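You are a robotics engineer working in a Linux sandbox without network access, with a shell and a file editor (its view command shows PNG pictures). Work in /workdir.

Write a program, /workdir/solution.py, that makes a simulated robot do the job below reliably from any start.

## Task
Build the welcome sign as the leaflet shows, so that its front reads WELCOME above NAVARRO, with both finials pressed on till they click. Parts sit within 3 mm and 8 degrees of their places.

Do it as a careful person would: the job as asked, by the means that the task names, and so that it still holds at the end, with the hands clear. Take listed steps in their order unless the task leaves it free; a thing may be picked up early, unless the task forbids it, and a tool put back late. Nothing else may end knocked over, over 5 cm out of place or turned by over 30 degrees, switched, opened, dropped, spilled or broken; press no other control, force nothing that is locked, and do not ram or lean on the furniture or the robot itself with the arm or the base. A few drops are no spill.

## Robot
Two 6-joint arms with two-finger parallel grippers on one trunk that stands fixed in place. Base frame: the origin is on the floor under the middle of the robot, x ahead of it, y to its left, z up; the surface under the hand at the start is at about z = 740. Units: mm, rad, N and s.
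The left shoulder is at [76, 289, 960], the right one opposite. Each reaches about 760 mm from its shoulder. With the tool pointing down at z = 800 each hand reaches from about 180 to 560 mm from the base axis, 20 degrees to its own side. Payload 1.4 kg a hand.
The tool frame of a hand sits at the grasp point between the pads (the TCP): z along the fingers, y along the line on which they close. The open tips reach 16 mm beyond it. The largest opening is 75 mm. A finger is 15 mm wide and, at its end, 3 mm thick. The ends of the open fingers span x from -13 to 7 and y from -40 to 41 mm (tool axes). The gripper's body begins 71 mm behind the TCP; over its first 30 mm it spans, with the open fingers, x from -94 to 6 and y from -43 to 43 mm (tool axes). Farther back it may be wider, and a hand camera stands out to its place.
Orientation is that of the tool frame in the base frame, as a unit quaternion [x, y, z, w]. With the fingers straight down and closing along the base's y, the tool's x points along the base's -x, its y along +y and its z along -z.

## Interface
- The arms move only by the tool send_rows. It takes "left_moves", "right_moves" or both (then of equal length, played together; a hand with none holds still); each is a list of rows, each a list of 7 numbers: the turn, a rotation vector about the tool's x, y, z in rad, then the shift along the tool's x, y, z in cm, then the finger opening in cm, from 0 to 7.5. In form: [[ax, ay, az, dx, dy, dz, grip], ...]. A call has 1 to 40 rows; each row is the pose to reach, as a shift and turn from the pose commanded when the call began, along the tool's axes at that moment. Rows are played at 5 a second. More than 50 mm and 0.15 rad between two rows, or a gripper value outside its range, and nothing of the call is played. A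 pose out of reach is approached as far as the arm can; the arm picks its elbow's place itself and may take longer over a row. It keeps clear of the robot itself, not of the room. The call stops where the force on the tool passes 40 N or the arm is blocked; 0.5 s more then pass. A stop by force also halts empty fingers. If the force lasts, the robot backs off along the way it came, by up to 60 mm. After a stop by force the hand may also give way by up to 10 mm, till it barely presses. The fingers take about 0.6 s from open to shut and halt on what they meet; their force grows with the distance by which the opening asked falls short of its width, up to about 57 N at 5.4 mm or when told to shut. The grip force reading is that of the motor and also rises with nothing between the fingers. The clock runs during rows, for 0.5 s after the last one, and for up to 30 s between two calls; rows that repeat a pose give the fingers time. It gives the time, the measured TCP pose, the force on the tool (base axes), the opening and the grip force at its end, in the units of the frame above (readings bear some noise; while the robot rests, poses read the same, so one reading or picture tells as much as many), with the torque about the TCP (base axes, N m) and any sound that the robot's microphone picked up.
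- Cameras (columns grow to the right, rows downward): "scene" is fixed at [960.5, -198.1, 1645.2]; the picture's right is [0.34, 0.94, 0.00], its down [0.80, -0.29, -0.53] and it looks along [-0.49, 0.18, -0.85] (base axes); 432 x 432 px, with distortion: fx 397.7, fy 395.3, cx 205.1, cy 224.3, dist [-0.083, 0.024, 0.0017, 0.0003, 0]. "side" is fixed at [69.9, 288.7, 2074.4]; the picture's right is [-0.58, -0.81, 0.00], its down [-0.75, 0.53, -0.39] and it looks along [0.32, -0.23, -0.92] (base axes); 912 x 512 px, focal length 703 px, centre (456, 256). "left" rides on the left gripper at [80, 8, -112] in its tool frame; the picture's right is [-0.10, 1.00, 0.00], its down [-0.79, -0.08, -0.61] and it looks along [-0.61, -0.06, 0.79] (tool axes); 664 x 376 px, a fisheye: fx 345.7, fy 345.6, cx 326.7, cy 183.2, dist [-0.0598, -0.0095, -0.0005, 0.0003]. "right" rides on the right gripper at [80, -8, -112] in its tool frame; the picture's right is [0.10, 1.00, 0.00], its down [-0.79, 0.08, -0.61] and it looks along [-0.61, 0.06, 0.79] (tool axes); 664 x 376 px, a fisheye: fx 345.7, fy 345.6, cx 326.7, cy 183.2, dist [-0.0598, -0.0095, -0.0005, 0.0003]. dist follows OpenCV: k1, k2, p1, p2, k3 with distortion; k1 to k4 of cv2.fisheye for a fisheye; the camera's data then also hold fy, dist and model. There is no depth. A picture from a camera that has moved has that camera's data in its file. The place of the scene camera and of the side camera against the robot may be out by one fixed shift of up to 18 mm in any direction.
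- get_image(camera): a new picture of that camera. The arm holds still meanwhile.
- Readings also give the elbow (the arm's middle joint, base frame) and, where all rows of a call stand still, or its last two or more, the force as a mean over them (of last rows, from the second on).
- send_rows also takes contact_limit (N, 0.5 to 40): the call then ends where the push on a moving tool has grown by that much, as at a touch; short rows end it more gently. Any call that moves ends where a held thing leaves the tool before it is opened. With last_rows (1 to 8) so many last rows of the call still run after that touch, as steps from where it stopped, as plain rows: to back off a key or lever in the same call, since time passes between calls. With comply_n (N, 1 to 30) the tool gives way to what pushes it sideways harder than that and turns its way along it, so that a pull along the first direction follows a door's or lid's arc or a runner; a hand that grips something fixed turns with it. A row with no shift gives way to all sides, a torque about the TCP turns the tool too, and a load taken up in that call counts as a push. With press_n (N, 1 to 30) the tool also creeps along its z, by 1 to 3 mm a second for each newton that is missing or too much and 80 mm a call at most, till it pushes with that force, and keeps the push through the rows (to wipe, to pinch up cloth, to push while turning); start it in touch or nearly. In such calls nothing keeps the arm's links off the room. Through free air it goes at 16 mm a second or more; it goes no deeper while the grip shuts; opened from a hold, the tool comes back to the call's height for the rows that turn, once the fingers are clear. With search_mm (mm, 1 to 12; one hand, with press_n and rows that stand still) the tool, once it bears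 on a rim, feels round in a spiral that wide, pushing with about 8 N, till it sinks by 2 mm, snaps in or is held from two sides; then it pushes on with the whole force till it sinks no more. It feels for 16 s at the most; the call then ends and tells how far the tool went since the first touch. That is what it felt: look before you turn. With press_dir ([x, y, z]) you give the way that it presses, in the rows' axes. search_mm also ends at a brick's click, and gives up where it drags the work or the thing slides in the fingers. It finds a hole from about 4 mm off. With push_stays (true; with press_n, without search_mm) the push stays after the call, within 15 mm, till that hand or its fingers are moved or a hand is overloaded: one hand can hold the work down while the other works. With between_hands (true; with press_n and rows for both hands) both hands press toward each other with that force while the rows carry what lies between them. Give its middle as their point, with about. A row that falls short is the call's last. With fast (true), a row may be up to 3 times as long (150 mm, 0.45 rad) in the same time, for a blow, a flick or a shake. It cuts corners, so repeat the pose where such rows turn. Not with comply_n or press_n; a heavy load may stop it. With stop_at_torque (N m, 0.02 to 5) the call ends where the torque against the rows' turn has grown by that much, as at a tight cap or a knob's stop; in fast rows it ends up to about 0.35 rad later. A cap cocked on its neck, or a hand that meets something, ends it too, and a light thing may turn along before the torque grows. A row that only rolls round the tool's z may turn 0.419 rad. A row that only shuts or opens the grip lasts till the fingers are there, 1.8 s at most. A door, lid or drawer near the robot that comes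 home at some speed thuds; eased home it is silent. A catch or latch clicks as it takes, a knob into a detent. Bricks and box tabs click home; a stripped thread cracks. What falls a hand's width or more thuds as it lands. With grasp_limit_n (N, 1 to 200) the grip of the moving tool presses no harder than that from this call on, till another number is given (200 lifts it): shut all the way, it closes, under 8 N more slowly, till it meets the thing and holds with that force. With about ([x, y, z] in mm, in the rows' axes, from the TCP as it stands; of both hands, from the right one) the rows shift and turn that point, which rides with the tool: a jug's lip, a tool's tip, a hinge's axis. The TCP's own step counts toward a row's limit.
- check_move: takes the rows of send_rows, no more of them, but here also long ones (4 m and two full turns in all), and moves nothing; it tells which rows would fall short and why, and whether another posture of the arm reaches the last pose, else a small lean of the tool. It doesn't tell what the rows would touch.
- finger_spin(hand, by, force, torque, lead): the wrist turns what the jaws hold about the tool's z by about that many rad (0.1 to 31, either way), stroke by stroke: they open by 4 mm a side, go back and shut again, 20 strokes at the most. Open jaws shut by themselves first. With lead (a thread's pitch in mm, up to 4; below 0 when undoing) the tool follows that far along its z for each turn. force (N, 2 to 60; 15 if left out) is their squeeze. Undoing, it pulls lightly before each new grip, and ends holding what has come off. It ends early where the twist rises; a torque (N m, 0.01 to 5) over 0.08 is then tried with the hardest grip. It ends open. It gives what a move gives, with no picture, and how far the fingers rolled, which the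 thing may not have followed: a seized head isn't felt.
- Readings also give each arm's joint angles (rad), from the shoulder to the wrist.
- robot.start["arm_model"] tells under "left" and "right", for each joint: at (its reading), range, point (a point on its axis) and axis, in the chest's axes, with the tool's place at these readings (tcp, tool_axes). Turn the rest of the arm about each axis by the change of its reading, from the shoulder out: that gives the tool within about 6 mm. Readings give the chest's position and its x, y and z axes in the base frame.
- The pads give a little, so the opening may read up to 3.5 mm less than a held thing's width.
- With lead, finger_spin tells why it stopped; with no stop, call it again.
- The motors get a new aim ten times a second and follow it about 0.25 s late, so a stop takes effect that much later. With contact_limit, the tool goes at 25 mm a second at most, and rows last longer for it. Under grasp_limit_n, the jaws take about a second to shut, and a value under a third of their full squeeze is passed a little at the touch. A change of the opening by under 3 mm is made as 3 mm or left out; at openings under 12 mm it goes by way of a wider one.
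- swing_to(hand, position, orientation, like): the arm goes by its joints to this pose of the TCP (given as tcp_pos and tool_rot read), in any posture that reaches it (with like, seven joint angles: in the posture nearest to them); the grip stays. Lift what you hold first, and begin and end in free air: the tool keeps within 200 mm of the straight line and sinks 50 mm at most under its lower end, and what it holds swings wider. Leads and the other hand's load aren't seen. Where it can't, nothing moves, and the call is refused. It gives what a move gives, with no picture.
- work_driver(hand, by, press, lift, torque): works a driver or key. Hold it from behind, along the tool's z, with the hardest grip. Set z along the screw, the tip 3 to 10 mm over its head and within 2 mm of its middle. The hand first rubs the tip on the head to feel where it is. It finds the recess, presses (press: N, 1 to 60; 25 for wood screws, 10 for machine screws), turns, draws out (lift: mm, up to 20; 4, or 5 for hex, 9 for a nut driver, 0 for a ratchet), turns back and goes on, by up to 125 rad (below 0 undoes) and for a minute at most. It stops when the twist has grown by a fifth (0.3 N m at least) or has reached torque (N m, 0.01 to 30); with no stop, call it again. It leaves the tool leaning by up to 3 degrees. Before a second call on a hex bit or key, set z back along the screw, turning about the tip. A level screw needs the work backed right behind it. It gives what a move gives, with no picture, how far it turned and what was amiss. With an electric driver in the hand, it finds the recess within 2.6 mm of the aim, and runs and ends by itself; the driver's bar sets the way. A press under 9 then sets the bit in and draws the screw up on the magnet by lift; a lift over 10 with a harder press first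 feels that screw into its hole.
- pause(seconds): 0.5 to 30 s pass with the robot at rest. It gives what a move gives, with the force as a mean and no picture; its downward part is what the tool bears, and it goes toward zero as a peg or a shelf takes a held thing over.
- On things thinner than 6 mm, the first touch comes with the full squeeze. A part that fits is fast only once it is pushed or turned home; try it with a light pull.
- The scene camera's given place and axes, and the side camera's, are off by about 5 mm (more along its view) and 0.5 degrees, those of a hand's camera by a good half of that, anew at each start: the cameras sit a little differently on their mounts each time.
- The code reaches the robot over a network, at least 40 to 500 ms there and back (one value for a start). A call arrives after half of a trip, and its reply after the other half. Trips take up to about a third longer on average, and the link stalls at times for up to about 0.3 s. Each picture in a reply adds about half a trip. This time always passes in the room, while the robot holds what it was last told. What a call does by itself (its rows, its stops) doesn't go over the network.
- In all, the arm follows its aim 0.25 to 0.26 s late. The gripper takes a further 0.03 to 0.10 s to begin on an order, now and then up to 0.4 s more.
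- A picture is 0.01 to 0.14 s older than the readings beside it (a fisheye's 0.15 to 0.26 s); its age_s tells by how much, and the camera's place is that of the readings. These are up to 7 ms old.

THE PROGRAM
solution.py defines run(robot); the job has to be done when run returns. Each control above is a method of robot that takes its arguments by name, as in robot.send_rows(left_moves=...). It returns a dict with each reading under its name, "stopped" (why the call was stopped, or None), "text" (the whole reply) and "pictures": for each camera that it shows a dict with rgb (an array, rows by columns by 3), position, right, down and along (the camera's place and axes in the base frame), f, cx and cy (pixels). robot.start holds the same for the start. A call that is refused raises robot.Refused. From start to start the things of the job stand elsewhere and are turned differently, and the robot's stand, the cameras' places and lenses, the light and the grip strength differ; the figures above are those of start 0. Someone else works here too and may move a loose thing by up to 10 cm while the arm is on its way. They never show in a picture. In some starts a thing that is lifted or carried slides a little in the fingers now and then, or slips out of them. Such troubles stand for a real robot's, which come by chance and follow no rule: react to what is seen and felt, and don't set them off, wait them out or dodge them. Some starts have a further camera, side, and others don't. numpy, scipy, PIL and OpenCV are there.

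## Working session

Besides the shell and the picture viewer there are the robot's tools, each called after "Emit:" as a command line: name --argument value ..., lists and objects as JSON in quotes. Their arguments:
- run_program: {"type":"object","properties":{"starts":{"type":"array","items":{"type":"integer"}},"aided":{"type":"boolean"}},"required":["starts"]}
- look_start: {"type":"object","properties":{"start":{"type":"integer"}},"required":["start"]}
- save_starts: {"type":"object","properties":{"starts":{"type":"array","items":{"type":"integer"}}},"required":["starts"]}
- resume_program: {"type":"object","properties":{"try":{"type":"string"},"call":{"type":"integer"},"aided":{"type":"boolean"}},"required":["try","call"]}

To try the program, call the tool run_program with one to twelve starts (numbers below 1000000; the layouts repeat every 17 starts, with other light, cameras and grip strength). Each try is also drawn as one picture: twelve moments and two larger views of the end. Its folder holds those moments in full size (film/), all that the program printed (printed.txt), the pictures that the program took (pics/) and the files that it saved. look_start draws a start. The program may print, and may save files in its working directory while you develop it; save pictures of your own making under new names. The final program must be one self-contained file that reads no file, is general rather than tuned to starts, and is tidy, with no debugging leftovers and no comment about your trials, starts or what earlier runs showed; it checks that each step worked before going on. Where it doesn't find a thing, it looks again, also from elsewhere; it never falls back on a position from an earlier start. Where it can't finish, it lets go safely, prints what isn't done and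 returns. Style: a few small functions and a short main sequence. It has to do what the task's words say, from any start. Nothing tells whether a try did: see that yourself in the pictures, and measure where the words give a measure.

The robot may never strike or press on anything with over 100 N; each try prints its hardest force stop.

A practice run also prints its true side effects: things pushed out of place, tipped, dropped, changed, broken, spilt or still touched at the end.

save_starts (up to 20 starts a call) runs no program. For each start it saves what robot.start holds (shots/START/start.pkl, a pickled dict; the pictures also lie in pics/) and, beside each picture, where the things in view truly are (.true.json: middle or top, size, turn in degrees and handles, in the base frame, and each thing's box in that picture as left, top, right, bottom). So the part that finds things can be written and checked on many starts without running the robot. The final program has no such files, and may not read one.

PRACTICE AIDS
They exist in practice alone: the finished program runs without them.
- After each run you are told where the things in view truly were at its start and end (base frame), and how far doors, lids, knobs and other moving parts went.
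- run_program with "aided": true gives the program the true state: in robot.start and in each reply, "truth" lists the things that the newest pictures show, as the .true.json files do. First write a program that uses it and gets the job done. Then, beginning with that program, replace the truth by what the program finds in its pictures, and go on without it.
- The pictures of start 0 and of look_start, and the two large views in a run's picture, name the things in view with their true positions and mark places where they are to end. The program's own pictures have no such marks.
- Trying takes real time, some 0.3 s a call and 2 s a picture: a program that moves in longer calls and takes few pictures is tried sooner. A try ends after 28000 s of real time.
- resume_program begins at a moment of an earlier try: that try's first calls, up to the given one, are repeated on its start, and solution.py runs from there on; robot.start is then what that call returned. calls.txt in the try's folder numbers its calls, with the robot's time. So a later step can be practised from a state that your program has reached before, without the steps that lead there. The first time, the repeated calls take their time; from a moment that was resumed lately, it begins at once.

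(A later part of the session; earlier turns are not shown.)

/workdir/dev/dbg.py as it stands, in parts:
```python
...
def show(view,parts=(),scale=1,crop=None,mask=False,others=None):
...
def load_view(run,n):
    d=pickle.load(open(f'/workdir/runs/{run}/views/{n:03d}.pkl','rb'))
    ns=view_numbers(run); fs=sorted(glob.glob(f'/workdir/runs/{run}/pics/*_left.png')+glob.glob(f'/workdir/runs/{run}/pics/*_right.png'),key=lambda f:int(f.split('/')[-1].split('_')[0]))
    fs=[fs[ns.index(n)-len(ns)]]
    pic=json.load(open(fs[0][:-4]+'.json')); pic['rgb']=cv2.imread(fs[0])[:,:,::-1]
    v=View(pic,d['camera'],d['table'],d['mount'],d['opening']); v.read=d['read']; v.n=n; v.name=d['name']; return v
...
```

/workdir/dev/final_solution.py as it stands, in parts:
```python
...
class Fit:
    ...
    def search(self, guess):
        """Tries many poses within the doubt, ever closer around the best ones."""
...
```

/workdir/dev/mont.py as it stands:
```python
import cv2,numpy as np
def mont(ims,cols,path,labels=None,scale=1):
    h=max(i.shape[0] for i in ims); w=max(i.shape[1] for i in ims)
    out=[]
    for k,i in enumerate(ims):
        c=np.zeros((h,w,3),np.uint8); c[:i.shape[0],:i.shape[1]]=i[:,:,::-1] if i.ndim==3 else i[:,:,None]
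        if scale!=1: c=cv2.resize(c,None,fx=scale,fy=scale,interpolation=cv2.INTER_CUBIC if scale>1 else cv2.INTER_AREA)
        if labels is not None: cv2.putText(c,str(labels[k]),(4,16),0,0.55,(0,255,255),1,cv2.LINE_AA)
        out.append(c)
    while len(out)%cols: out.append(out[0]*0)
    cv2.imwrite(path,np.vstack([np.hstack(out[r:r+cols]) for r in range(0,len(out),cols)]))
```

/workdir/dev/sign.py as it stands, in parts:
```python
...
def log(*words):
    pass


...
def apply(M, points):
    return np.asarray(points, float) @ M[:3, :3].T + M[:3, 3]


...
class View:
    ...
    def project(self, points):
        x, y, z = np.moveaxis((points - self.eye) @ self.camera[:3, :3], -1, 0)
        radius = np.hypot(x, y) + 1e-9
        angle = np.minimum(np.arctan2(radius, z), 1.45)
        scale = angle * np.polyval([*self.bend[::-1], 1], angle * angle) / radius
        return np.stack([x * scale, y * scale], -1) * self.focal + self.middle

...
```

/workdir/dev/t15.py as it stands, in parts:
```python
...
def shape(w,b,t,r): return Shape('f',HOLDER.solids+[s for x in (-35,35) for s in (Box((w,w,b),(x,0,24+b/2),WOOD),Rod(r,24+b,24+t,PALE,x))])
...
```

```bash
cd /workdir; sed -n 1715,2038p dev/final_solution.py
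```

```text
def put_down(scene, arm, where):
    """Sets the held part on the table. If it cannot be set down squarely, it has to be looked for afterwards."""
    part = arm.held
    if room_to_set_down(scene, arm, where) < -3:
        where = place_for_held(scene, arm)
    planned, as_taken = part.local, abs(arm.opening + 1 - arm.hold.width) < 3
    travel(scene, arm, shift(z=25 if as_taken else 70) @ where @ inv(planned))
    square = as_taken and sight_held(scene, arm, arm.look()) and room_to_set_down(scene, arm, where) >= -3
    if square:
        arm.settle(shift(z=8) @ where @ inv(part.local))
    part.local, goal = part.local if square else planned, shift(z=-8) @ arm.goal
    for _ in range(16):  # a light push makes the arm sink, until the table bears it
        arm.feel((goal, 2.5 * DOWN, 5), shake=0.5, calm=5)
        drop = goal[2, 3] - arm.pose[2, 3]
        if drop < 2:
            break
        goal = shift(z=-drop) @ goal
    let_go(arm, 14)
    part.put(shift(*(part.middle - Part(part.shape, where).middle)[:2]) @ where)
    if not square:
        scene.forget(part)


def relocate(scene, route):
    sight_held(scene, route.arm, pick_up(scene, route))
    put_down(scene, route.arm, route.end)


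def draw_base(scene, route):
    """Slides the base over the table."""
    arm = route.arm
    take(scene, arm, scene.base, route.hold, route.start)
    goal = route.end @ inv(scene.base.local)
    pull = 4 * unit(goal[:3, 3] - arm.goal[:3, 3]) + DOWN
    arm.feel((arm.goal, pull, 3), (goal, pull, row_count(arm.goal, goal, 12)), shake=0, calm=1)
    let_go(arm, 16)
    locate_base(scene, look_at(scene, arm, [scene.base.middle]))
    if np.linalg.norm((scene.base.pose - route.end)[:3, 3]) > 35:
        raise Trouble("the base did not follow the hand")


# ---------------------------------------------------------------- seating parts in the sign

def line_up(scene, arm, host, offset):
    """Brings the held part to a pose against its host, going by the camera."""
    part = arm.held
    travel(scene, arm, host.pose @ shift(3, 0, 10) @ offset @ inv(part.local))
    for attempt in range(5):
        view = arm.look()
        check_hold(scene, arm, view)
        sight_host(scene, view, host)
        miss = step_of(inv(host.pose @ offset) @ part.pose)
        if attempt and np.linalg.norm(miss[:3] * [1, 1, 0.8]) < 2 + attempt / 2:
            return
        if miss[2] > 18:  # it rests on the letter beside its slot
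            arm.move(host.pose @ shift(5, 0, miss[2] + 6) @ offset @ inv(part.local), 6)
        arm.settle(host.pose @ offset @ inv(part.local))
    raise Trouble(f"the {part} cannot be lined up with its place")


def short_of(part, seat):
    """How far a part stands above its seat; of the rail, each of the two ends."""
    ends = np.array([(-POST_X, 0, 0), (POST_X, 0, 0)]) * (part.shape is RAIL)
    return apply(inv(seat) @ part.pose, ends)[:, 2]


def slide_in(scene, arm, host, local):
    """Sets a corner of a block or post into its hole, slides it to the hole's corner, rights it and pushes it home."""
    part = arm.held
    half, depth, roll, past = ((16, 8), SLOT_DEPTH, 5, 0.6) if part.shape is BLOCK else ((7.8, 7.8), TENON, 10, 2)
    corner = np.array([half[0], -half[1], 0])

    def tipped(x, y, z, share=1.0):
        return local @ shift(*corner + [x, y, z + depth]) @ turn(x=11 * share, y=roll * share) @ shift(*-corner)

    def step(offset, push, rows):
        return host.pose @ offset @ inv(part.local), host.pose[:3, :3] @ push, rows

    line_up(scene, arm, host, tipped(-2.5, 4, 5))
    lever = apply(part.pose, corner) - arm.pose[:3, 3]
    arm.feel(step(tipped(-2.5, 4, -2), (0, 0, -1.5), 4), step(tipped(0.4, 3, -2.5), (1.2, 0, -1.5), 5),
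             step(tipped(0.4, -past, -3.5), (1, -1.5, -2), 6), step(tipped(0.3, -past, -7, 0), (0.5, -0.7, -2.5), 9),
             step(local @ shift(y=-past / 2), (0, 0, -4), 5), lever=lever, calm=6)


PECKS = np.vstack([np.zeros((1, 2)), 1.9 * circle(6)[1][[0, 3, 1, 4, 2, 5], :2], 3.6 * circle(9)[1][:, :2]])


def lower_over(scene, arm, host, local):
    """Sets the rail or a finial onto the pins. An end that rests on its pin is lifted and tried a little aside."""
    part, rail = arm.held, arm.held.shape is RAIL
    top, ends, resting_ends = PIN_END + (22 if rail else 2), np.zeros((2, 2)), np.ones(2, bool)

    def step(offset, push, rows):
        return host.pose @ local @ offset @ inv(part.local), push * DOWN, rows

    line_up(scene, arm, host, local @ shift(z=top + 7))
    for x, y in PECKS:
        ends[:, 0], ends[resting_ends, 1] = x if resting_ends.all() else ends[0, 0], y
        aside = shift(*ends.mean(0)) @ turn(z=np.degrees((ends[1, 1] - ends[0, 1]) / (2 * POST_X)))
        arm.feel(step(shift(z=top + 5) @ aside, 0, 4), step(shift(z=top - 9) @ aside, 0.5, 9), calm=3)
        resting_ends = short_of(part, host.pose @ local) > top - 4
        if not resting_ends.any():
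            return arm.feel(step(shift(z=0 if rail else 2), 3, 14 if rail else 3), calm=5)


SEATING = {  # the way in, how far the part may stop short, and how far the fingers have room to open
    BLOCK: (slide_in, 3, 5), POST: (slide_in, 3, 12), RAIL: (lower_over, 4, 14), FINIAL: (lower_over, 6.5, 10)}


def seat(scene, arm, host, local, turned):
    """Puts the held part, turned that way, into its place in the sign, lets go and checks that it sits there."""
    part = arm.held
    way_in, short, spare = SEATING[part.shape]
    for attempt in range(4):
        way_in(scene, arm, host, local @ shift(*DICE.normal(size=2) * 0.5 * attempt) @ turned)
        if short_of(part, host.pose @ local).mean() < short:
            part.put(host.pose @ local @ turned, arm)
            let_go(arm, spare, host)
            part.local = local
            return check_seat(scene, arm.look(), part, 5) if part.shape is not FINIAL else None
        arm.move(shift(z=25) @ arm.pose, 10)
    raise Trouble(f"the {part} does not go into its place")


def check_seat(scene, view, part, allowed):
    """How far the view shows a part off its place. If it is higher than allowed, it counts as loose and Trouble is raised."""
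    local = part.local
    sight_host(scene, view, part.host, part)
    if not sight(scene, view, part, (1.5, 1.5, 2, 2, 2, 2)):
        scene.forget(part)
        raise Trouble(f"the {part} is not in its place")
    miss = step_of(inv(local) @ part.local)
    if abs(miss[2]) > allowed or (np.abs(miss[3:5]).max() > 7 and part.shape is not FINIAL):
        part.put(part.pose)
        raise Trouble(f"the {part} does not sit right")
    part.local = local
    return miss


def press_home(scene, finial):
    """Grips a finial on its pin with the nearer arm, which is the stiffer, and presses ever harder till it clicks."""
    arm, rail, local = scene.nearer_arm(finial.middle), finial.host, finial.local
    start = shift(*finial.pose[:3, 3]) @ turn(z=bearing(arm, finial.middle) - 90)
    holds = [Hold(aim((0, 0, BALL_Z + 1), 90, lean), 24, 0) for lean in range(8, 41, 3)]
    take(scene, arm, finial, next((hold for hold in holds if arm.leeway(start @ hold.grip) > 8), holds[-1]), start)
    grip, arm.heard, arm.held = arm.pose, "", None
    finial.put(rail.pose @ local, rail)
    for force in (12, 20, 26, 31, 35, 39):
        arm.feel((grip, force * DOWN, 4), shake=0.4, calm=3)
        finial.pressed = "snap" in arm.heard or "click" in arm.heard
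        if finial.pressed:
            break
    arm.feel((grip, NO_FORCE, 6), shake=0.4, calm=3)
    open_and_rise(arm)
    if not finial.pressed:
        raise Trouble("the finial did not click")


def press_down(scene, block, x):
    """Presses with the shut fingers on a block's top, at x from its middle."""
    arm = scene.nearer_arm(block.middle)
    touches = [aim((x, 0, 46), 90, lean) @ inv(shift(*FINGERTIP)) for lean in range(25, 50, 5)]
    touch = next((touch for touch in touches if arm.leeway(block.pose @ touch) > 8), touches[-1])
    arm.grip, block.pressed = 0, True
    travel(scene, arm, shift(z=20) @ block.pose @ touch)
    arm.settle(arm.goal)
    sight_host(scene, arm.look(), block.host, block)
    arm.feel((block.pose @ touch, NO_FORCE, 6), (block.pose @ touch, 6 * DOWN, 4), calm=5)
    arm.move(shift(z=40) @ arm.goal, 8)


def open_and_rise(arm):
    if arm.grip == 0:
        arm.set_grip(min(arm.opening + 14, OPEN))
    arm.move(shift(z=45) @ arm.goal, 12)


# ---------------------------------------------------------------- the job

PATIENCE = 20  # so many steps may go wrong before the job is given up


def draw_base_near(scene):
    """Takes one step toward having the base within easy reach; False if there is none to take."""
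    passed = base_move(scene)
    for part in in_the_way(scene, passed):
        route = route_aside(scene, part, passed)
        if route:
            relocate(scene, route)
            return True
    route = Route(scene, scene.base, passed[-1].pose) if passed and not in_the_way(scene, passed) else None
    if route:
        draw_base(scene, route)
    return bool(route)


def sits_at(part, seat):
    """Whether a loose part has come to sit in this seat."""
    misses = [step_of(inv(seat) @ part.pose @ turned) for turned in part.shape.turns]
    return any(np.linalg.norm(miss[:2]) < 6 and abs(miss[2]) < 4 and np.linalg.norm(miss[3:]) < 10 for miss in misses)


def advance(scene):
    """Makes the next move of the assembly."""
    if len(steps_left(scene)) == len(STEPS) and draw_base_near(scene):
        return
    for finial in scene.all(FINIAL):
        if finial.host and not finial.pressed:
            return press_home(scene, finial)
    if not steps_left(scene):
        return inspect(scene)
    shape, letter, host, local = steps_left(scene)[0]
    host = scene.all(host)[0]
    loose = sorted((part for part in scene.all(shape) if part.letter == letter and not part.host),
                   key=lambda part: -part.middle[1])
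    for part in loose:
        if sits_at(part, host.pose @ local):
            return part.put(host.pose @ local, host)
    route = route_to(scene, loose, host.pose @ local)
    if not route:
        return make_room(scene, loose[0])
    if not route.arrives:
        return relocate(scene, route)
    view = pick_up(scene, route)
    check_hold(scene, route.arm, view)
    if shape is BLOCK and not reads_right(view, route.part):
        raise Trouble(f"the block in the hand is no {letter}")
    seat(scene, route.arm, host, local, inv(host.pose @ local) @ route.end)


def make_room(scene, part):
    """Moves a neighbour away from a part that no hand can take; if that cannot be, the part is looked for anew."""
    loose = [other for other in scene.others(part, scene.base) if not other.host and other.shape is not HOLDER]
    gaps = {other: gap_between(part, other) for other in loose}
    for other in sorted((other for other in loose if gaps[other] < 60), key=gaps.get):
        route = route_aside(scene, other, [Part(BASE, level(part.pose, TABLE))])
        if route:
            return relocate(scene, route)
    scene.forget(part)
    raise Trouble(f"no hand can bring the {part} to its place")


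def inspect(scene):
    """Checks from the front that each letter stands in its slot and reads right. One that is wedged is pressed down."""
    for host, y in ((scene.base, -ROW_Y), (scene.all(RAIL)[0], 0)):
        middle = apply(host.pose, [0, y, 15])
        arm = scene.nearer_arm(middle)
        goals = [looking_at(arm, middle, heading(scene.base.pose) + 90, lean, DICE.uniform(220, 250))
                 for lean in range(25, 50, 5)]
        arm.grip = OPEN
        travel(scene, arm, next((goal for goal in goals if arm.leeway(goal) > 5), goals[-1]))
        view = arm.look()
        for block in (block for block in scene.all(BLOCK) if block.host is host):
            miss = check_seat(scene, view, block, 3 if block.pressed else 6)
            if (miss[2] > 1.2 or abs(miss[4]) > 2.5) and not block.pressed:
                return press_down(scene, block, np.clip(-3 * miss[4], -9, 9))
            if not reads_right(view, block, scene.others(block)):
                raise Stuck(f"the {block} does not read right")
    scene.finished = True


def free_hands(scene):
    """Frees the hands after a step that went wrong. A part that is still gripped is set down on the table."""
    for arm in scene.arms:
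        if arm.held is scene.base:
            arm.held = scene.base.put(scene.base.pose)
        if arm.held and arm.opening < EMPTY:
            scene.forget(arm.held)
        if arm.held:
            arm.move(shift(z=30) @ arm.goal, 12)
            put_down(scene, arm, place_for_held(scene, arm))
        if arm.grip == 0 or scene.room_for_hand(arm, arm.goal, arm.opening) < 10:
            open_and_rise(arm)


def park(scene):
    """Empties both hands and takes them away from the sign."""
    free_hands(scene)
    for arm in scene.arms:
        travel(scene, arm, arm.rest)
        arm.anchor()


def assemble(scene):
    """Works through the steps. After one that went wrong, the arms are parked and the base is located anew."""
    troubles, shaken = 0, False
    while not scene.finished:
        try:
            if shaken:
                park(scene)
                locate_base(scene, look_at(scene, scene.nearer_arm(scene.base.middle), [scene.base.middle]))
            shaken = False
            survey(scene)
            advance(scene)
            scene.tried.clear()
        except Trouble as trouble:
            troubles, shaken = troubles + 1, True
            if troubles > PATIENCE:
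                raise Stuck(trouble) from trouble


def clear_away(scene):
    """Leaves the hands empty and clear of the sign, however the job has ended."""
    for _ in range(3):
        with contextlib.suppress(Trouble):
            return park(scene)


def run(robot):
    arms = [Arm(robot, "left", 1), Arm(robot, "right", -1)]
    try:
        scene = Scene(arms, calibrate(arms))
    except Trouble as trouble:
        return print(f"The sign is not begun: {trouble}.")
    try:
        assemble(scene)
        print("The sign is built.")
    except Stuck as reason:
        left = [f"{shape.name} {letter}".strip() for shape, letter, _, _ in steps_left(scene)]
        print(f"The sign is not done: {reason}. Still to be put in: {', '.join(left) or 'nothing'}.")
    finally:
        clear_away(scene)
```

```bash
cd /workdir/dev; cat v.py; ls ../runs/044_start72 | head; grep -n "^class Fit" -A120 final_solution.py; grep -n "^FINIAL" -B3 -A8 final_solution.py
```

```text
"python3 v.py run n1 n2 ... : montage of logged views"
from harness import *
import sys
run=sys.argv[1]; ns=[int(a) for a in sys.argv[2:]]
al=view_numbers(run)
if len(ns)==2 and ns[1]<0: ns=[n for n in al if n>=ns[0]][:-ns[1]]
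mont([show(load_view(run,n)) for n in ns],2 if len(ns)<5 else 3,'/workdir/tmp/a.png',ns,1 if len(ns)<5 else .75)
calls.txt
film
film.png
log.txt
pics
printed.txt
s0080.pkl
s0097.pkl
s0127.pkl
s0142.pkl
535:class Fit:
536-    """The pose at which a shape's edges lie best on those in the views.
537-
538-    doubt holds the standard deviations of the guess, along and about the given axes. share tells
539-    how many of the visible edge samples were met, and count how many there are.
540-    """
541-
542-    def __init__(self, views, shape, guess, doubt, others=(), axes=np.eye(3), search=True):
543-        self.shape, self.others, self.pose = shape, others, guess
544-        self.views = views
545-        self.spread = np.kron(np.eye(2), axes) * np.array(doubt, float)
546-        self.state, self.share, self.count = np.zeros(6), 0.0, 0
547-        if search:
548-            self.search(guess)
549-        for _ in range(5):
550-            if self.refine(guess, 3.5) < 0.5:
551-                break
552-        self.refine(guess, 2.0)
553-        if shape is FINIAL and cover(views[0], shape.solids[1], self.pose, others) < 0.45:
554-            self.share /= 2  # the ball looks the same wherever the collar points
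555-
556-    def scans(self, reach):
557-        others = [part.along_with(self.shape, self.pose) for part in self.others]
558-        return [s for s in (Scan(v, self.shape, self.pose, others, reach) for v in self.views) if s.count]
559-
560-    def search(self, guess):
561-        """Tries many poses within the doubt, ever closer around the best ones."""
562-        dice = np.random.default_rng(0)
563-        for width, reach in ((1.0, 24), (0.4, 10)):
564-            scans = self.scans(reach)
565-            if not scans:
566-                return
567-            gain = np.vstack([s.gain for s in scans]) @ self.spread
568-            strength = np.vstack([s.strength for s in scans])
569-            telling = (gain @ inv(gain.T @ gain + 10 * np.eye(6)) * gain).sum(1)
570-            weight = (telling / telling.sum() + 1 / len(gain)) / 2
571-            tries = dice.normal(size=(700, 6)) * width
572-            for blur in (3, 2, 1.5, 1):
573-                soft = np.pad(cv2.GaussianBlur(np.float32(strength), (13, 1), blur), ((0, 0), (1, 1)))
574-                column = np.clip(np.rint((tries @ gain.T + reach) / STEP).astype(int) + 1, 0, soft.shape[1] - 1)
575-                worth = soft[np.arange(len(soft)), column] @ weight - 0.004 * ((self.state + tries) ** 2).sum(1)
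576-                best = tries[np.argsort(-worth)[:14]]
577-                near = np.repeat(best, 22, 0) + dice.normal(size=(308, 6)) * 0.1 * width * blur
578-                tries = np.vstack([best, near, best[0] + SWEEPS * width])
579-            self.state = self.state + best[0]
580-            self.pose = moved(guess, self.shape, self.spread @ self.state)
581-
582-    def refine(self, guess, reach):
583-        """Moves the edges onto the nearest ones seen; returns how many pixels they went."""
584-        scans = self.scans(reach)
585-        self.count = sum(s.lit.sum() for s in scans)
586-        if not self.count:
587-            return 0
588-        gain = np.vstack([s.gain for s in scans]) @ self.spread
589-        offset, strength = np.hstack([s.peaks() for s in scans])
590-        change = np.zeros(6)
591-        for width in np.geomspace(reach / 2, reach / 4, 5):
592-            weight = ramp(strength, 0.15, 0.6) / (1 + ((offset - gain @ change) / width) ** 2) ** 2
593-            change = np.linalg.solve(gain.T @ (gain * weight[:, None]) + np.eye(6), gain.T @ (weight * offset) - self.state)
594-        self.state = self.state + change
595-        self.pose = moved(guess, self.shape, self.spread @ self.state)
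596-        met = (strength > 0.3) & (np.abs(offset - gain @ change) < 0.8)
597-        self.share = met[np.hstack([s.lit for s in scans])].mean()
598-        return np.abs(gain @ change).max()
599-
600-    @property
601-    def met(self):
602-        return self.share * self.count
603-
604-    def good(self, share=0.55, count=25):
605-        return self.share >= share and self.count >= count
606-
607-
608-# ---------------------------------------------------------------- reading a block's letter
609-
610-GLYPHS = {  # width and height in mm, and strokes as x-y digit pairs on a grid from 0 to 8
611-    "A": (19, 22, "004880 2262"), "C": (19, 21, "827150301103051738587786"), "E": (16, 21, "80000888 0474"),
612-    "L": (15, 21, "080080"), "M": (18, 18, "0008418880"), "N": (16, 22, "00088088"),
613-    "O": (18, 19, "50718385775838170503113050"), "R": (17, 22, "00086887856303 4380"),
614-    "V": (19, 22, "084088"), "W": (20, 16, "0820476088")}
615-FACES = ((shift(0, -8, 29) @ turn(x=90), 1.0), (shift(0, 0, 46), 0.43))
616-FLIPS = (np.eye(4), turn(z=180), shift(z=46) @ turn(x=180), shift(z=46) @ turn(y=180))
617-
618-
619-def glyph(letter, size):
620-    """The letter as a dark-on-white picture of 27 by 29 pixels of a millimetre."""
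621-    width, height, strokes = GLYPHS[letter]
622-    picture = np.full((29 * 4, 27 * 4), 255, np.uint8)
623-    for stroke in strokes.split():
624-        points = (np.array(list(stroke), float).reshape(-1, 2) / 8 - 0.5) * [width, -height] * size
625-        cv2.polylines(picture, [np.int32(points * 4 + [54, 58])], False, 0, 14, cv2.LINE_AA)
626-    return cv2.GaussianBlur(np.float32(cv2.resize(picture, (27, 29), interpolation=cv2.INTER_AREA)), (0, 0), 1.0)
627-
628-
629-TEMPLATES = {letter: [glyph(letter, size) for size in (0.92, 1.0, 1.08)] for letter in GLYPHS}
630-
631-
632-def letter_scores(view, where, others=()):
633-    """How well each letter matches the front and top of a block at this pose; above 0 speaks for it."""
634-    scores = np.zeros(len(GLYPHS))
635-    for face, scale in FACES:
636-        grid = plane(where @ face, np.arange(-15, 16) * scale, np.arange(16, -17, -1) * scale)
637-        pixels = view.project(grid)
638-        detail = np.linalg.det([pixels[16, 17] - pixels[16, 16], pixels[17, 16] - pixels[16, 16]])
639-        inner = grid[5:-5:2, 5:-5:2].reshape(-1, 3)
640-        seen = (view.shows(inner) & ~blocked(inner, view.eye, others)).mean()
641-        if detail > 0.1 and seen > 0.9:
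642-            picture = view.light(pixels).mean(-1)
643-            picture = np.minimum(picture / (cv2.blur(cv2.dilate(picture, np.ones((7, 7))), (7, 7)) + 0.02), 0.92)
644-            match = [max(cv2.matchTemplate(picture, t, cv2.TM_CCOEFF_NORMED).max() for t in sizes)
645-                     for sizes in TEMPLATES.values()]
646-            scores += (np.array(match) * ramp(picture[5:-5, 5:-5].std(), 0.02, 0.05) - 0.5) * min(detail, 1)
647-    return scores
648-
649-
650-# ---------------------------------------------------------------- finding parts on the table
651-
652-CELL = 2.0
653-MAP_X, MAP_Y = np.arange(132, 900, CELL), np.arange(-680, 680, CELL)
654-
655-
296-POST = Shape("post", [Box((23.7, 23.7, SHOULDER - TENON), (0, 0, (SHOULDER + TENON) / 2), WOOD),
297-                      Box((15.6, 15.6, TENON), (0, 0, TENON / 2), WOOD),
298-                      Rod(PIN, SHOULDER, POST_TOP, PALE)], symmetry=4, least=0.6)
299:FINIAL = Shape("finial", [Ball(BALL, BALL_Z, BRASS), Rod(COLLAR, 0, COLLAR_Z, BRASS)], symmetry=24, least=0.48)
300-HOLDER = Shape("holder", [Box((140, 70, 24), (0, 0, 12), PALE)])
301-
302-
303-class Part:
304-    """A part and where it is: on its own, or against the part or the arm that holds it."""
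305-
306-    def __init__(self, shape, where, scores=None):
307-        self.shape, self.scores, self.letter, self.pressed, self.support = shape, scores, "", False, 0
```

```bash
cd /workdir/dev; cat harness.py; ls ../runs/044_start72/*.pkl
```

```text
"development wrapper: logging, call counting, saved views"
import sys; sys.path.insert(0,'/workdir/dev')
from dbg import *
import os
class Wrap:
    def __init__(s,robot,n=0): s._r=robot; s.start=robot.start; s.Refused=robot.Refused; s.n=n; s.t=0; s.truth=robot.start.get('truth')
    def __getstate__(s): return {'n':s.n}
    def __getattr__(s,name):
        if name.startswith('_'): raise AttributeError(name)
        def f(**kw):
            s.n+=1
            try: r=getattr(s._r,name)(**kw)
            except s.Refused as e: print(f'[{s.n}] REFUSED',name,e); raise
            s.t=r.get('t',s.t); s.truth=r.get('truth',s.truth)
            extra={k:v for k,v in r.items() if k not in KNOWN and 'allow a turn' not in k and 'mean force' not in k}
            extra={k:v for k,v in extra.items() if not k.startswith('stop')}
            if r['stopped'] or extra: print(f'[{s.n}] {name} stopped={str(r["stopped"])[:110]} {str(extra)[:170]}')
            return r
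        return f
KNOWN={'stopped','text','t','pictures','taken','truth','chest position','chest axes'}|{h+k for h in('left','right') for k in ('_tcp_pos','_tool_rot','_ft_force','_wrist_torque','_gripper_width','_finger_force','_joint angles','_elbow')}
W=None
def fmt(w):
    if isinstance(w,np.ndarray) and w.shape==(4,4): return f'{w[:3,3].round(1)}/{heading(w):.1f}/{tilt(w):.1f}'
    if isinstance(w,(float,np.floating)): return f'{w:.2f}'
    return str(w)
def log(*w): print(f'[{W.n} {W.t:.0f}s]',*map(fmt,w),flush=True)
def setup(robot,n=0):
    global W
    W=Wrap(robot,n); sign.log=log
    old=Arm.look; os.makedirs('views',exist_ok=True)
    def look(arm):
        v=old(arm); v.n=W.n
        pickle.dump(dict(camera=v.camera,table=arm.table,mount=arm.mount,opening=arm.opening,name=arm.name,read=v.read),open(f'views/{W.n:03d}.pkl','wb')); return v
    Arm.look=look
    return W
def save(name,obj): pickle.dump((W.n,obj),open(f'{name}.pkl','wb')); log('saved',name)
def restore(path,robot):
    n,obj=pickle.load(open(path,'rb')); w=setup(robot,n); return w,obj
import traceback
def checkpoints():
    "saves the scene before each task step as sNNN.pkl (NNN = call number)"
    for name in ('advance',):
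        def wrap(f,name=name):
            def g(scene):
                pickle.dump((W.n,scene),open(f's{W.n:04d}.pkl','wb')); log('==',name,len(steps_left(scene)))
                if len(steps_left(scene))<=STOP[0]: raise Stuck('stop for dev')
                return f(scene)
            return g
        setattr(sign,name,wrap(getattr(sign,name)))
STOP=[-1]
def resumed(robot,run,n):
    w,scene=restore(f'/workdir/runs/{run}/s{n:04d}.pkl',robot)
    for a in scene.arms: a.robot=w; a.strain=getattr(a,'strain',0); a.heard=''
    scene.tried=[]; scene.finished=False
    for a in scene.arms: a.width=getattr(a,"width",0)
    for p in scene.parts: p.pressed=getattr(p,'pressed',getattr(p,'clicked',False))
    checkpoints(); return w,scene
def quiet(f,*a):
    "prints to a file only; the last lines go to the reply"
    import contextlib
    with open('log.txt','w',buffering=1) as out, contextlib.redirect_stdout(out):
        try: f(*a)
        except Stuck as e: print('STUCK',e)
        except Exception: traceback.print_exc(file=out)
    L=open('log.txt').read().splitlines()
    print('\n'.join(l[:150] for l in [l for l in L[:-2] if 'TROUBLE' in l or 'not done' in l][-8:]+L[-2:]))

def drops(plan,seed=0):
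    "dev only: lets go of the held part at a random moment of its carry; plan(part, count of lifts) says when"
    rng=np.random.default_rng(seed); old=Arm.play; state={'held':None,'rows':None,'n':0}
    def play(arm,angles):
        if arm.held is not state['held'] and (arm.held or arm is state.get('arm')):
            state.update(held=arm.held,arm=arm,rows=None)
            if arm.held and arm.held.shape is not BASE:
                state['n']+=1; state['rows']=plan(arm.held,state['n'],rng)
        if arm.held and state['rows'] is not None:
            k=state['rows']
            if k>=len(angles): state['rows']-=len(angles)
            else:
                state['rows']=None; part=arm.held
                if k>1: old(arm,angles[:k-1])
                arm.grip=arm.opening+6; arm.held=None
                old(arm,angles[max(k-1,0):k+2]); log('DEV DROP',part,part.pose)
                arm.grip=0; old(arm,[angles[min(k+1,len(angles)-1)]]*3); arm.held=part; arm.goal=arm.corrected(arm.command,arm.error)
                raise Trouble('dev drop')
        return old(arm,angles)
    Arm.play=play
../runs/044_start72/s0080.pkl
../runs/044_start72/s0097.pkl
../runs/044_start72/s0127.pkl
../runs/044_start72/s0142.pkl
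../runs/044_start72/s0159.pkl
../runs/044_start72/s0176.pkl
../runs/044_start72/s0193.pkl
../runs/044_start72/s0224.pkl
../runs/044_start72/s0242.pkl
../runs/044_start72/s0257.pkl
../runs/044_start72/s0275.pkl
../runs/044_start72/s0292.pkl
../runs/044_start72/s0307.pkl
../runs/044_start72/s0328.pkl
../runs/044_start72/s0343.pkl
../runs/044_start72/s0362.pkl
../runs/044_start72/s0372.pkl
../runs/044_start72/s0395.pkl
../runs/044_start72/s0419.pkl
../runs/044_start72/s0434.pkl
../runs/044_start72/s0450.pkl
../runs/044_start72/s0472.pkl
../runs/044_start72/s0495.pkl
../runs/044_start72/s0511.pkl
../runs/044_start72/s0527.pkl
../runs/044_start72/s0537.pkl
../runs/044_start72/s0552.pkl
../runs/044_start72/s0570.pkl
../runs/044_start72/s0588.pkl
../runs/044_start72/s0604.pkl
../runs/044_start72/s0623.pkl
../runs/044_start72/s0640.pkl
../runs/044_start72/s0659.pkl
../runs/044_start72/s0678.pkl
../runs/044_start72/s0695.pkl
```

```bash
cd /workdir/dev; sed -n 1,80p dbg.py; cat > z1.py <<'E'
from harness import *
import sys
run=sys.argv[1]; ns=[int(a) for a in sys.argv[2:]]
ims=[]
for n in ns:
    v=load_view(run,n); im=show(v)
    c=v.project(apply(v.tool,np.array([[0,0,5.]])))[0].astype(int)
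    crop=im[max(c[1]-60,0):c[1]+60,c[0]-60:c[0]+60]
    pad=np.zeros((120,120,3),np.uint8); pad[:crop.shape[0],:crop.shape[1]]=crop
    ims.append(cv2.resize(pad,None,fx=3,fy=3,interpolation=cv2.INTER_CUBIC))
mont(ims,4,'/workdir/tmp/a.png',ns,1)
E
python3 z1.py 044_start72 336 338 353 376 380 383 454 458 461 514 518 520
```

```text
import sys; sys.path.insert(0,'/workdir/dev')
from sign import *
import sign, pickle, time
from mont import mont
np.set_printoptions(precision=2,suppress=True,linewidth=170)
def camera_of(pic): return pose(Rotation.from_matrix(np.array([pic['right'],pic['down'],pic['along']]).T).as_matrix(),pic['position'])
def show(view,parts=(),scale=1,crop=None,mask=False,others=None):
    im=(np.clip(view.rgb*view.balance*0.5,0,1)**0.8*255).astype(np.uint8)
    if mask: im[view.clear<128]=im[view.clear<128]//2+np.uint8([0,0,90])
    im=cv2.resize(im,None,fx=scale,fy=scale,interpolation=cv2.INTER_CUBIC)
    for p in parts:
        s=Scan(view,p.shape,p.pose,[o for o in (parts if others is None else others) if o is not p],2)
        if not s.count: continue
        o,w=s.peaks()
        for u,a,b in zip(s.pixels,o,w):
            c=(0,255,255) if abs(a)<0.8 and b>0.3 else (255,0,255)
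            x,y=np.int32(((u+0.5)*scale-0.5).round())
            im[max(y,0):y+1+(scale>1),max(x,0):x+1+(scale>1)]=c
    if crop is not None:
        c,w,h=crop; u,v=np.int32(view.project(np.array(c,float))*scale)
        u=np.clip(u-w//2,0,im.shape[1]-w); v=np.clip(v-h//2,0,im.shape[0]-h); im=im[v:v+h,u:u+w]
    return np.ascontiguousarray(im[::-1,::-1])
import json,glob
def load_view(run,n):
    d=pickle.load(open(f'/workdir/runs/{run}/views/{n:03d}.pkl','rb'))
    ns=view_numbers(run); fs=sorted(glob.glob(f'/workdir/runs/{run}/pics/*_left.png')+glob.glob(f'/workdir/runs/{run}/pics/*_right.png'),key=lambda f:int(f.split('/')[-1].split('_')[0]))
    fs=[fs[ns.index(n)-len(ns)]]
    pic=json.load(open(fs[0][:-4]+'.json')); pic['rgb']=cv2.imread(fs[0])[:,:,::-1]
    v=View(pic,d['camera'],d['table'],d['mount'],d['opening']); v.read=d['read']; v.n=n; v.name=d['name']; return v
def view_numbers(run): return sorted(int(f[-20:].split('/')[-1][:-4]) for f in glob.glob(f'/workdir/runs/{run}/views/*.pkl'))
def top_view(scene,extra=()):
    im=np.zeros(scene.from_edge.shape+(3,),np.uint8); im[scene.from_edge>0]=(40,90,40); im[scene.from_leaflet<0]=(160,160,160)
    im=np.ascontiguousarray(im.transpose(1,0,2)[::-1,::-1])
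    px=lambda P: np.int32(np.c_[len(MAP_Y)-1-(P[:,1]-MAP_Y[0])/CELL,len(MAP_X)-1-(P[:,0]-MAP_X[0])/CELL].round())
    for p in list(scene.parts)+list(extra):
        P=px(apply(p.pose,p.shape.points)); cv2.polylines(im,[cv2.convexHull(P)],True,(255,60,60) if p in extra else (255,255,255))
        if p.letter: cv2.putText(im,p.letter,tuple(int(c) for c in P.mean(0)+[-5,-6]),0,.45,(255,255,0))
    return im
import copyreg
def _shape(n): return getattr(sign,n)
copyreg.pickle(Shape,lambda s:(_shape,([k for k,v in vars(sign).items() if v is s][0],)))
```

View /workdir/tmp/a.png

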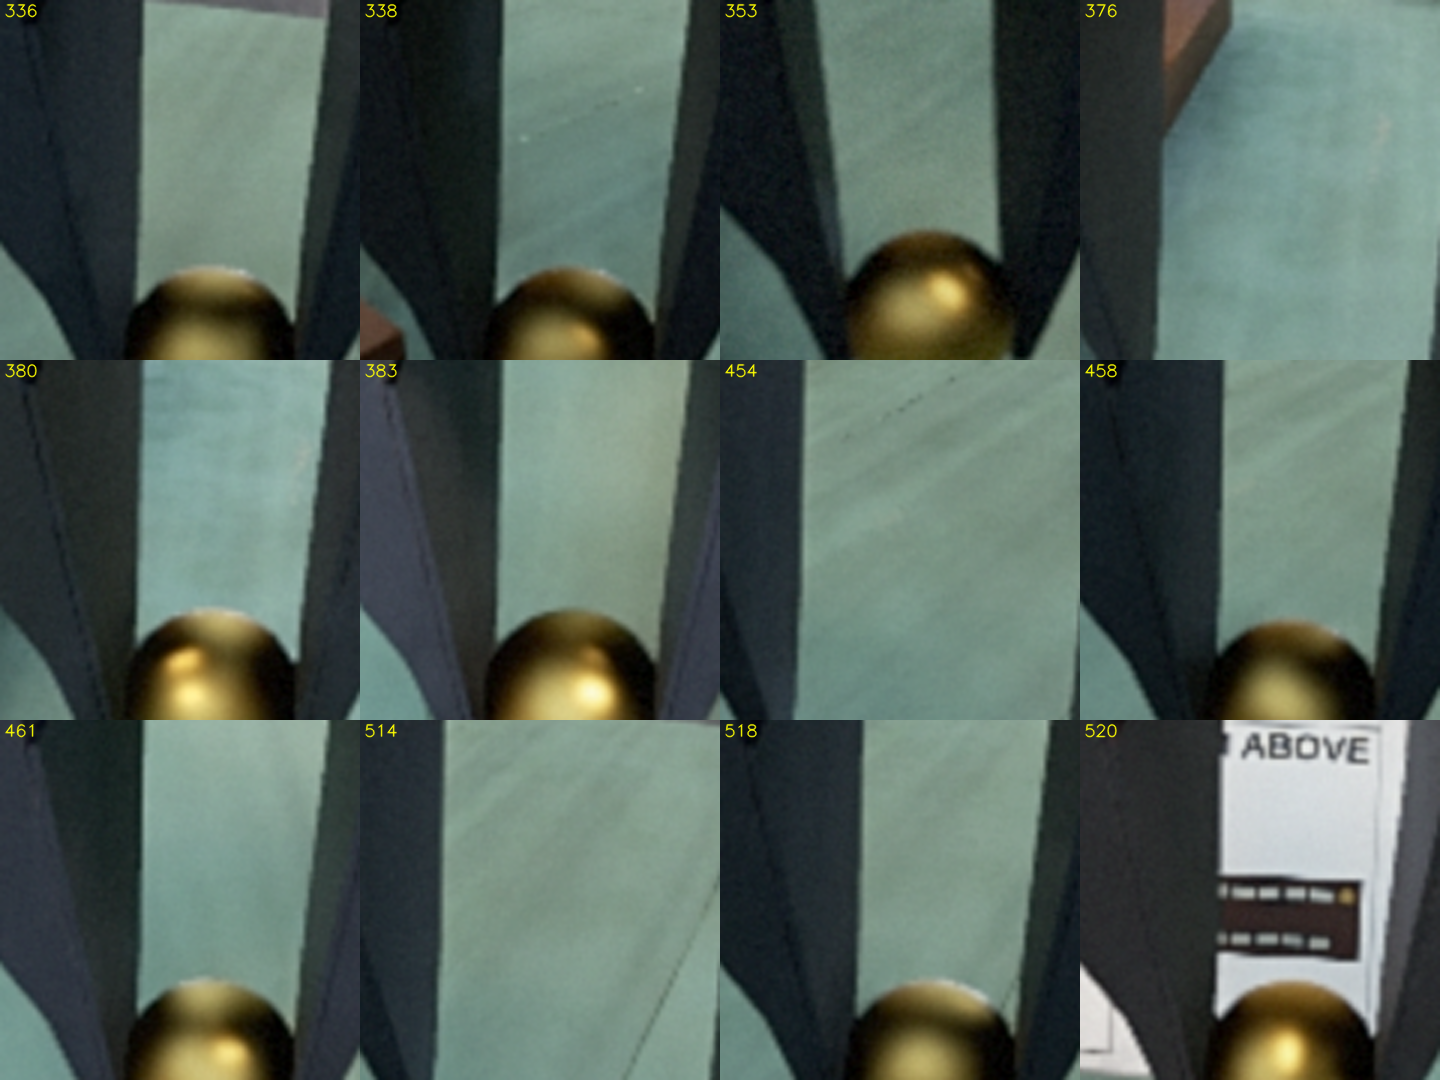

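```bash
cd /workdir/dev; cat > z1.py <<'E'
from harness import *
import sys
run=sys.argv[1]; ns=[int(a) for a in sys.argv[2:]]
ims=[]
for n in ns:
    v=load_view(run,n)
    ims.append(show(v,scale=3,crop=(apply(v.tool,np.array([0,0,5.])),360,360)))
mont(ims,4,'/workdir/tmp/a.png',ns,1)
E
python3 z1.py 044_start72 336 338 353 376 380 383 454 458 461 514 518 520
```

```text
(no output)
```

View /workdir/tmp/a.png

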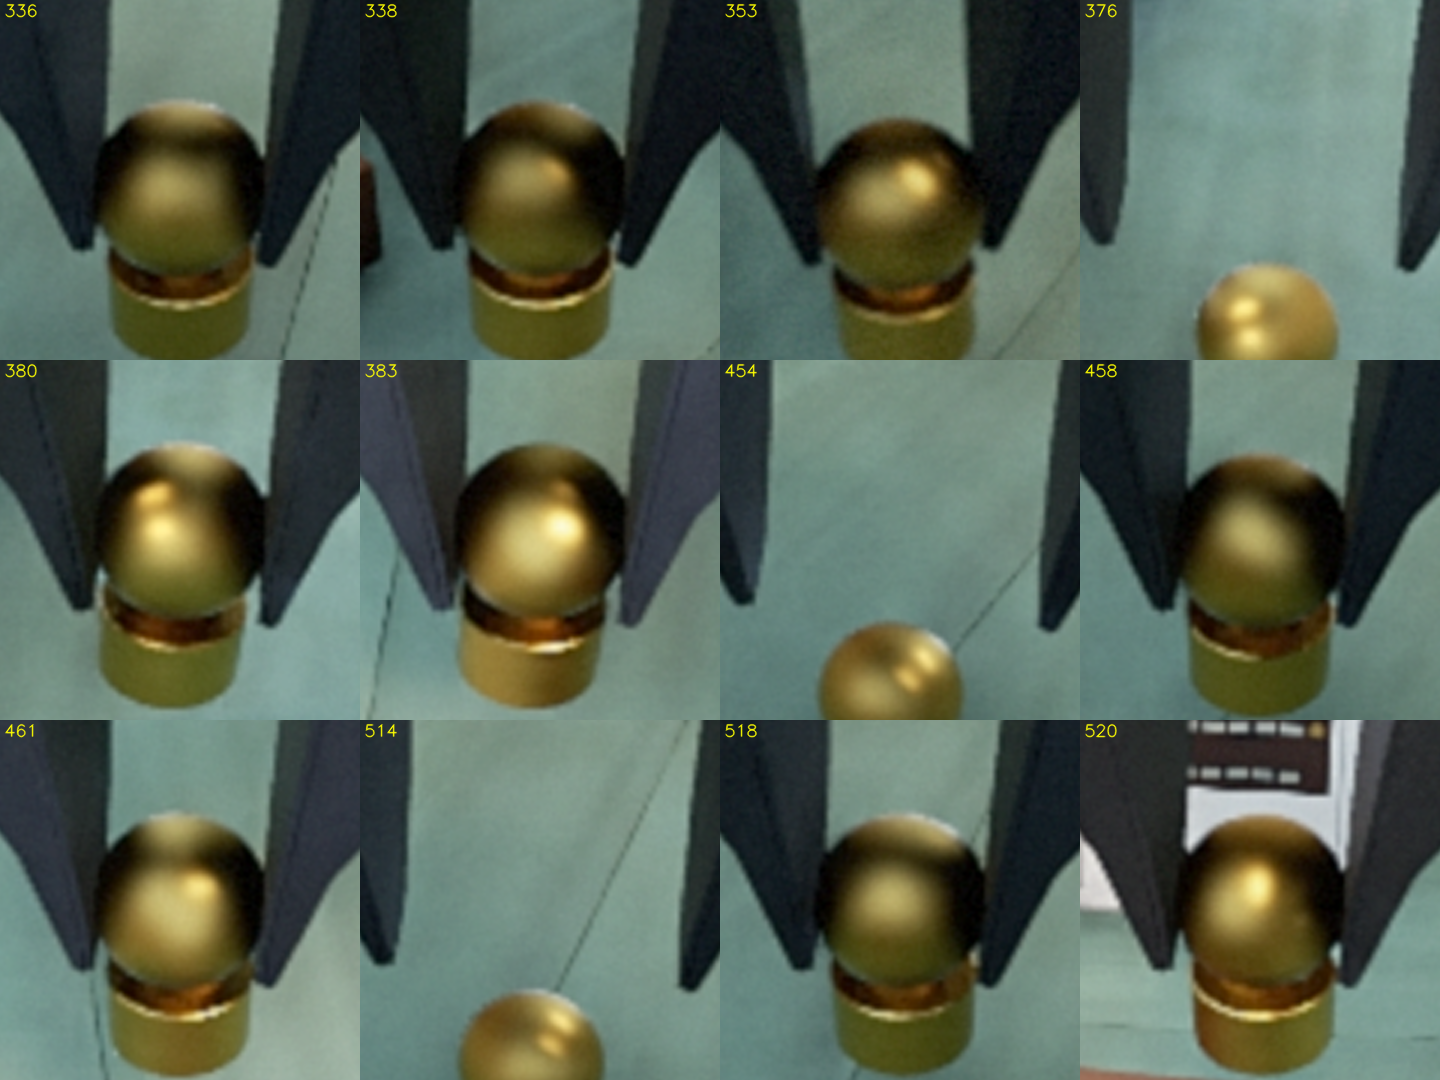

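```bash
cd /workdir/dev; cat > t70.py <<'E'
import glob,re,numpy as np,os
rows=[]
for f in sorted(glob.glob('/workdir/runs/0[2-4][0-9]_start*/log.txt')):
    run=f.split('/')[3]
    if not os.path.isdir(f'/workdir/runs/{run}/views'): continue
    L=open(f).read().splitlines(); held=None
    for l in L:
        m=re.match(r'\[(\d+) (\d+)s\]',l)
        if not m: continue
        n=int(m.group(1))
        if ' take ' in l: name=l.split('take ')[1].split(' left')[0].split(' right')[0]; held=None; lean=re.search(r'lean ([\d.-]+)',l); tl=re.search(r'/([\d.]+) lean',l)
        if 'gripped' in l: held=name; k=0
        if 'seated?' in l or '== adv' in l or 'DEV' in l: held=None
        if held=='finial' and 'sight finial [' in l:
            mm=re.search(r'sight [^\[]*\[([^\]]*)\] ([\d.]+) (\d+)',l)
            v=np.array(mm.group(1).split(),float); k+=1
            rows.append((run,n,k,float(lean.group(1)),float(tl.group(1)),np.linalg.norm(v[:3]),np.linalg.norm(v[3:]),float(mm.group(2))))
print(len(rows))
sh=np.array([r[7] for r in rows]); print(np.percentile(sh,[1,5,25,50,75]))
for r in rows:
    if r[6]>7 or r[7]<0.5: print(r[0],r[1],'k',r[2],'lean',r[3],'tilt',r[4],'d %.1f ang %.0f share %.2f'%r[5:])
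E
python3 t70.py; grep -n "^def cover" -A16 final_solution.py
```

```text
540
[0.46 0.66 0.76 0.84 0.9 ]
025_start3 363 k 4 lean 29.99 tilt 0.0 d 4.5 ang 20 share 0.78
025_start7 395 k 1 lean 19.54 tilt 0.5 d 10.1 ang 28 share 0.79
029_start22 587 k 1 lean 45.0 tilt 90.0 d 1.2 ang 16 share 0.76
029_start22 599 k 5 lean 45.0 tilt 90.0 d 3.4 ang 8 share 0.87
029_start22 614 k 1 lean 52.5 tilt 90.0 d 1.0 ang 0 share 0.46
029_start22 623 k 4 lean 52.5 tilt 90.0 d 0.0 ang 0 share 0.00
030_start29 329 k 1 lean 20.02 tilt 0.0 d 16.3 ang 33 share 0.83
030_start29 357 k 1 lean 25.04 tilt 0.0 d 1.2 ang 0 share 0.27
030_start29 360 k 2 lean 25.04 tilt 0.0 d 1.4 ang 0 share 0.24
037_start47 521 k 1 lean 18.42 tilt 86.6 d 1.0 ang 0 share 0.45
037_start47 523 k 2 lean 18.42 tilt 86.6 d 18.3 ang 45 share 0.70
037_start53 427 k 1 lean 52.51 tilt 0.0 d 1.2 ang 7 share 0.70
040_start65 376 k 2 lean 52.51 tilt 0.0 d 0.1 ang 1 share 0.27
044_start72 380 k 1 lean 20.01 tilt 0.1 d 17.9 ang 42 share 0.78
044_start72 458 k 1 lean 20.0 tilt 0.0 d 13.4 ang 32 share 0.73
044_start72 518 k 1 lean 20.0 tilt 0.0 d 2.8 ang 4 share 0.46
464:def cover(view, solid, where, others):
465-    """How much of a part's solid the view shows in its colour; 1 if the view cannot tell."""
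466-    points = apply(where, solid.centre + 0.65 * (solid.points - solid.centre))
467-    seen = view.shows(points) & ~blocked(points, view.eye, others)
468-    if seen.mean() < 0.7 or np.linalg.norm(points[0] - view.eye) > 330:
469-        return 1.0
470-    return sample(view.colours[solid.colour], view.project(points[None, seen])).mean()
471-
472-
473-# ---------------------------------------------------------------- fitting a shape's edges
474-
475-STEP = 0.5
476-SWEEPS = np.kron(np.eye(6), np.linspace(-3.5, 3.5, 30)[:, None])
477-
478-
479-class Scan:
480-    """How strongly a view shows an edge along the normal of each visible edge sample of a shape."""
```

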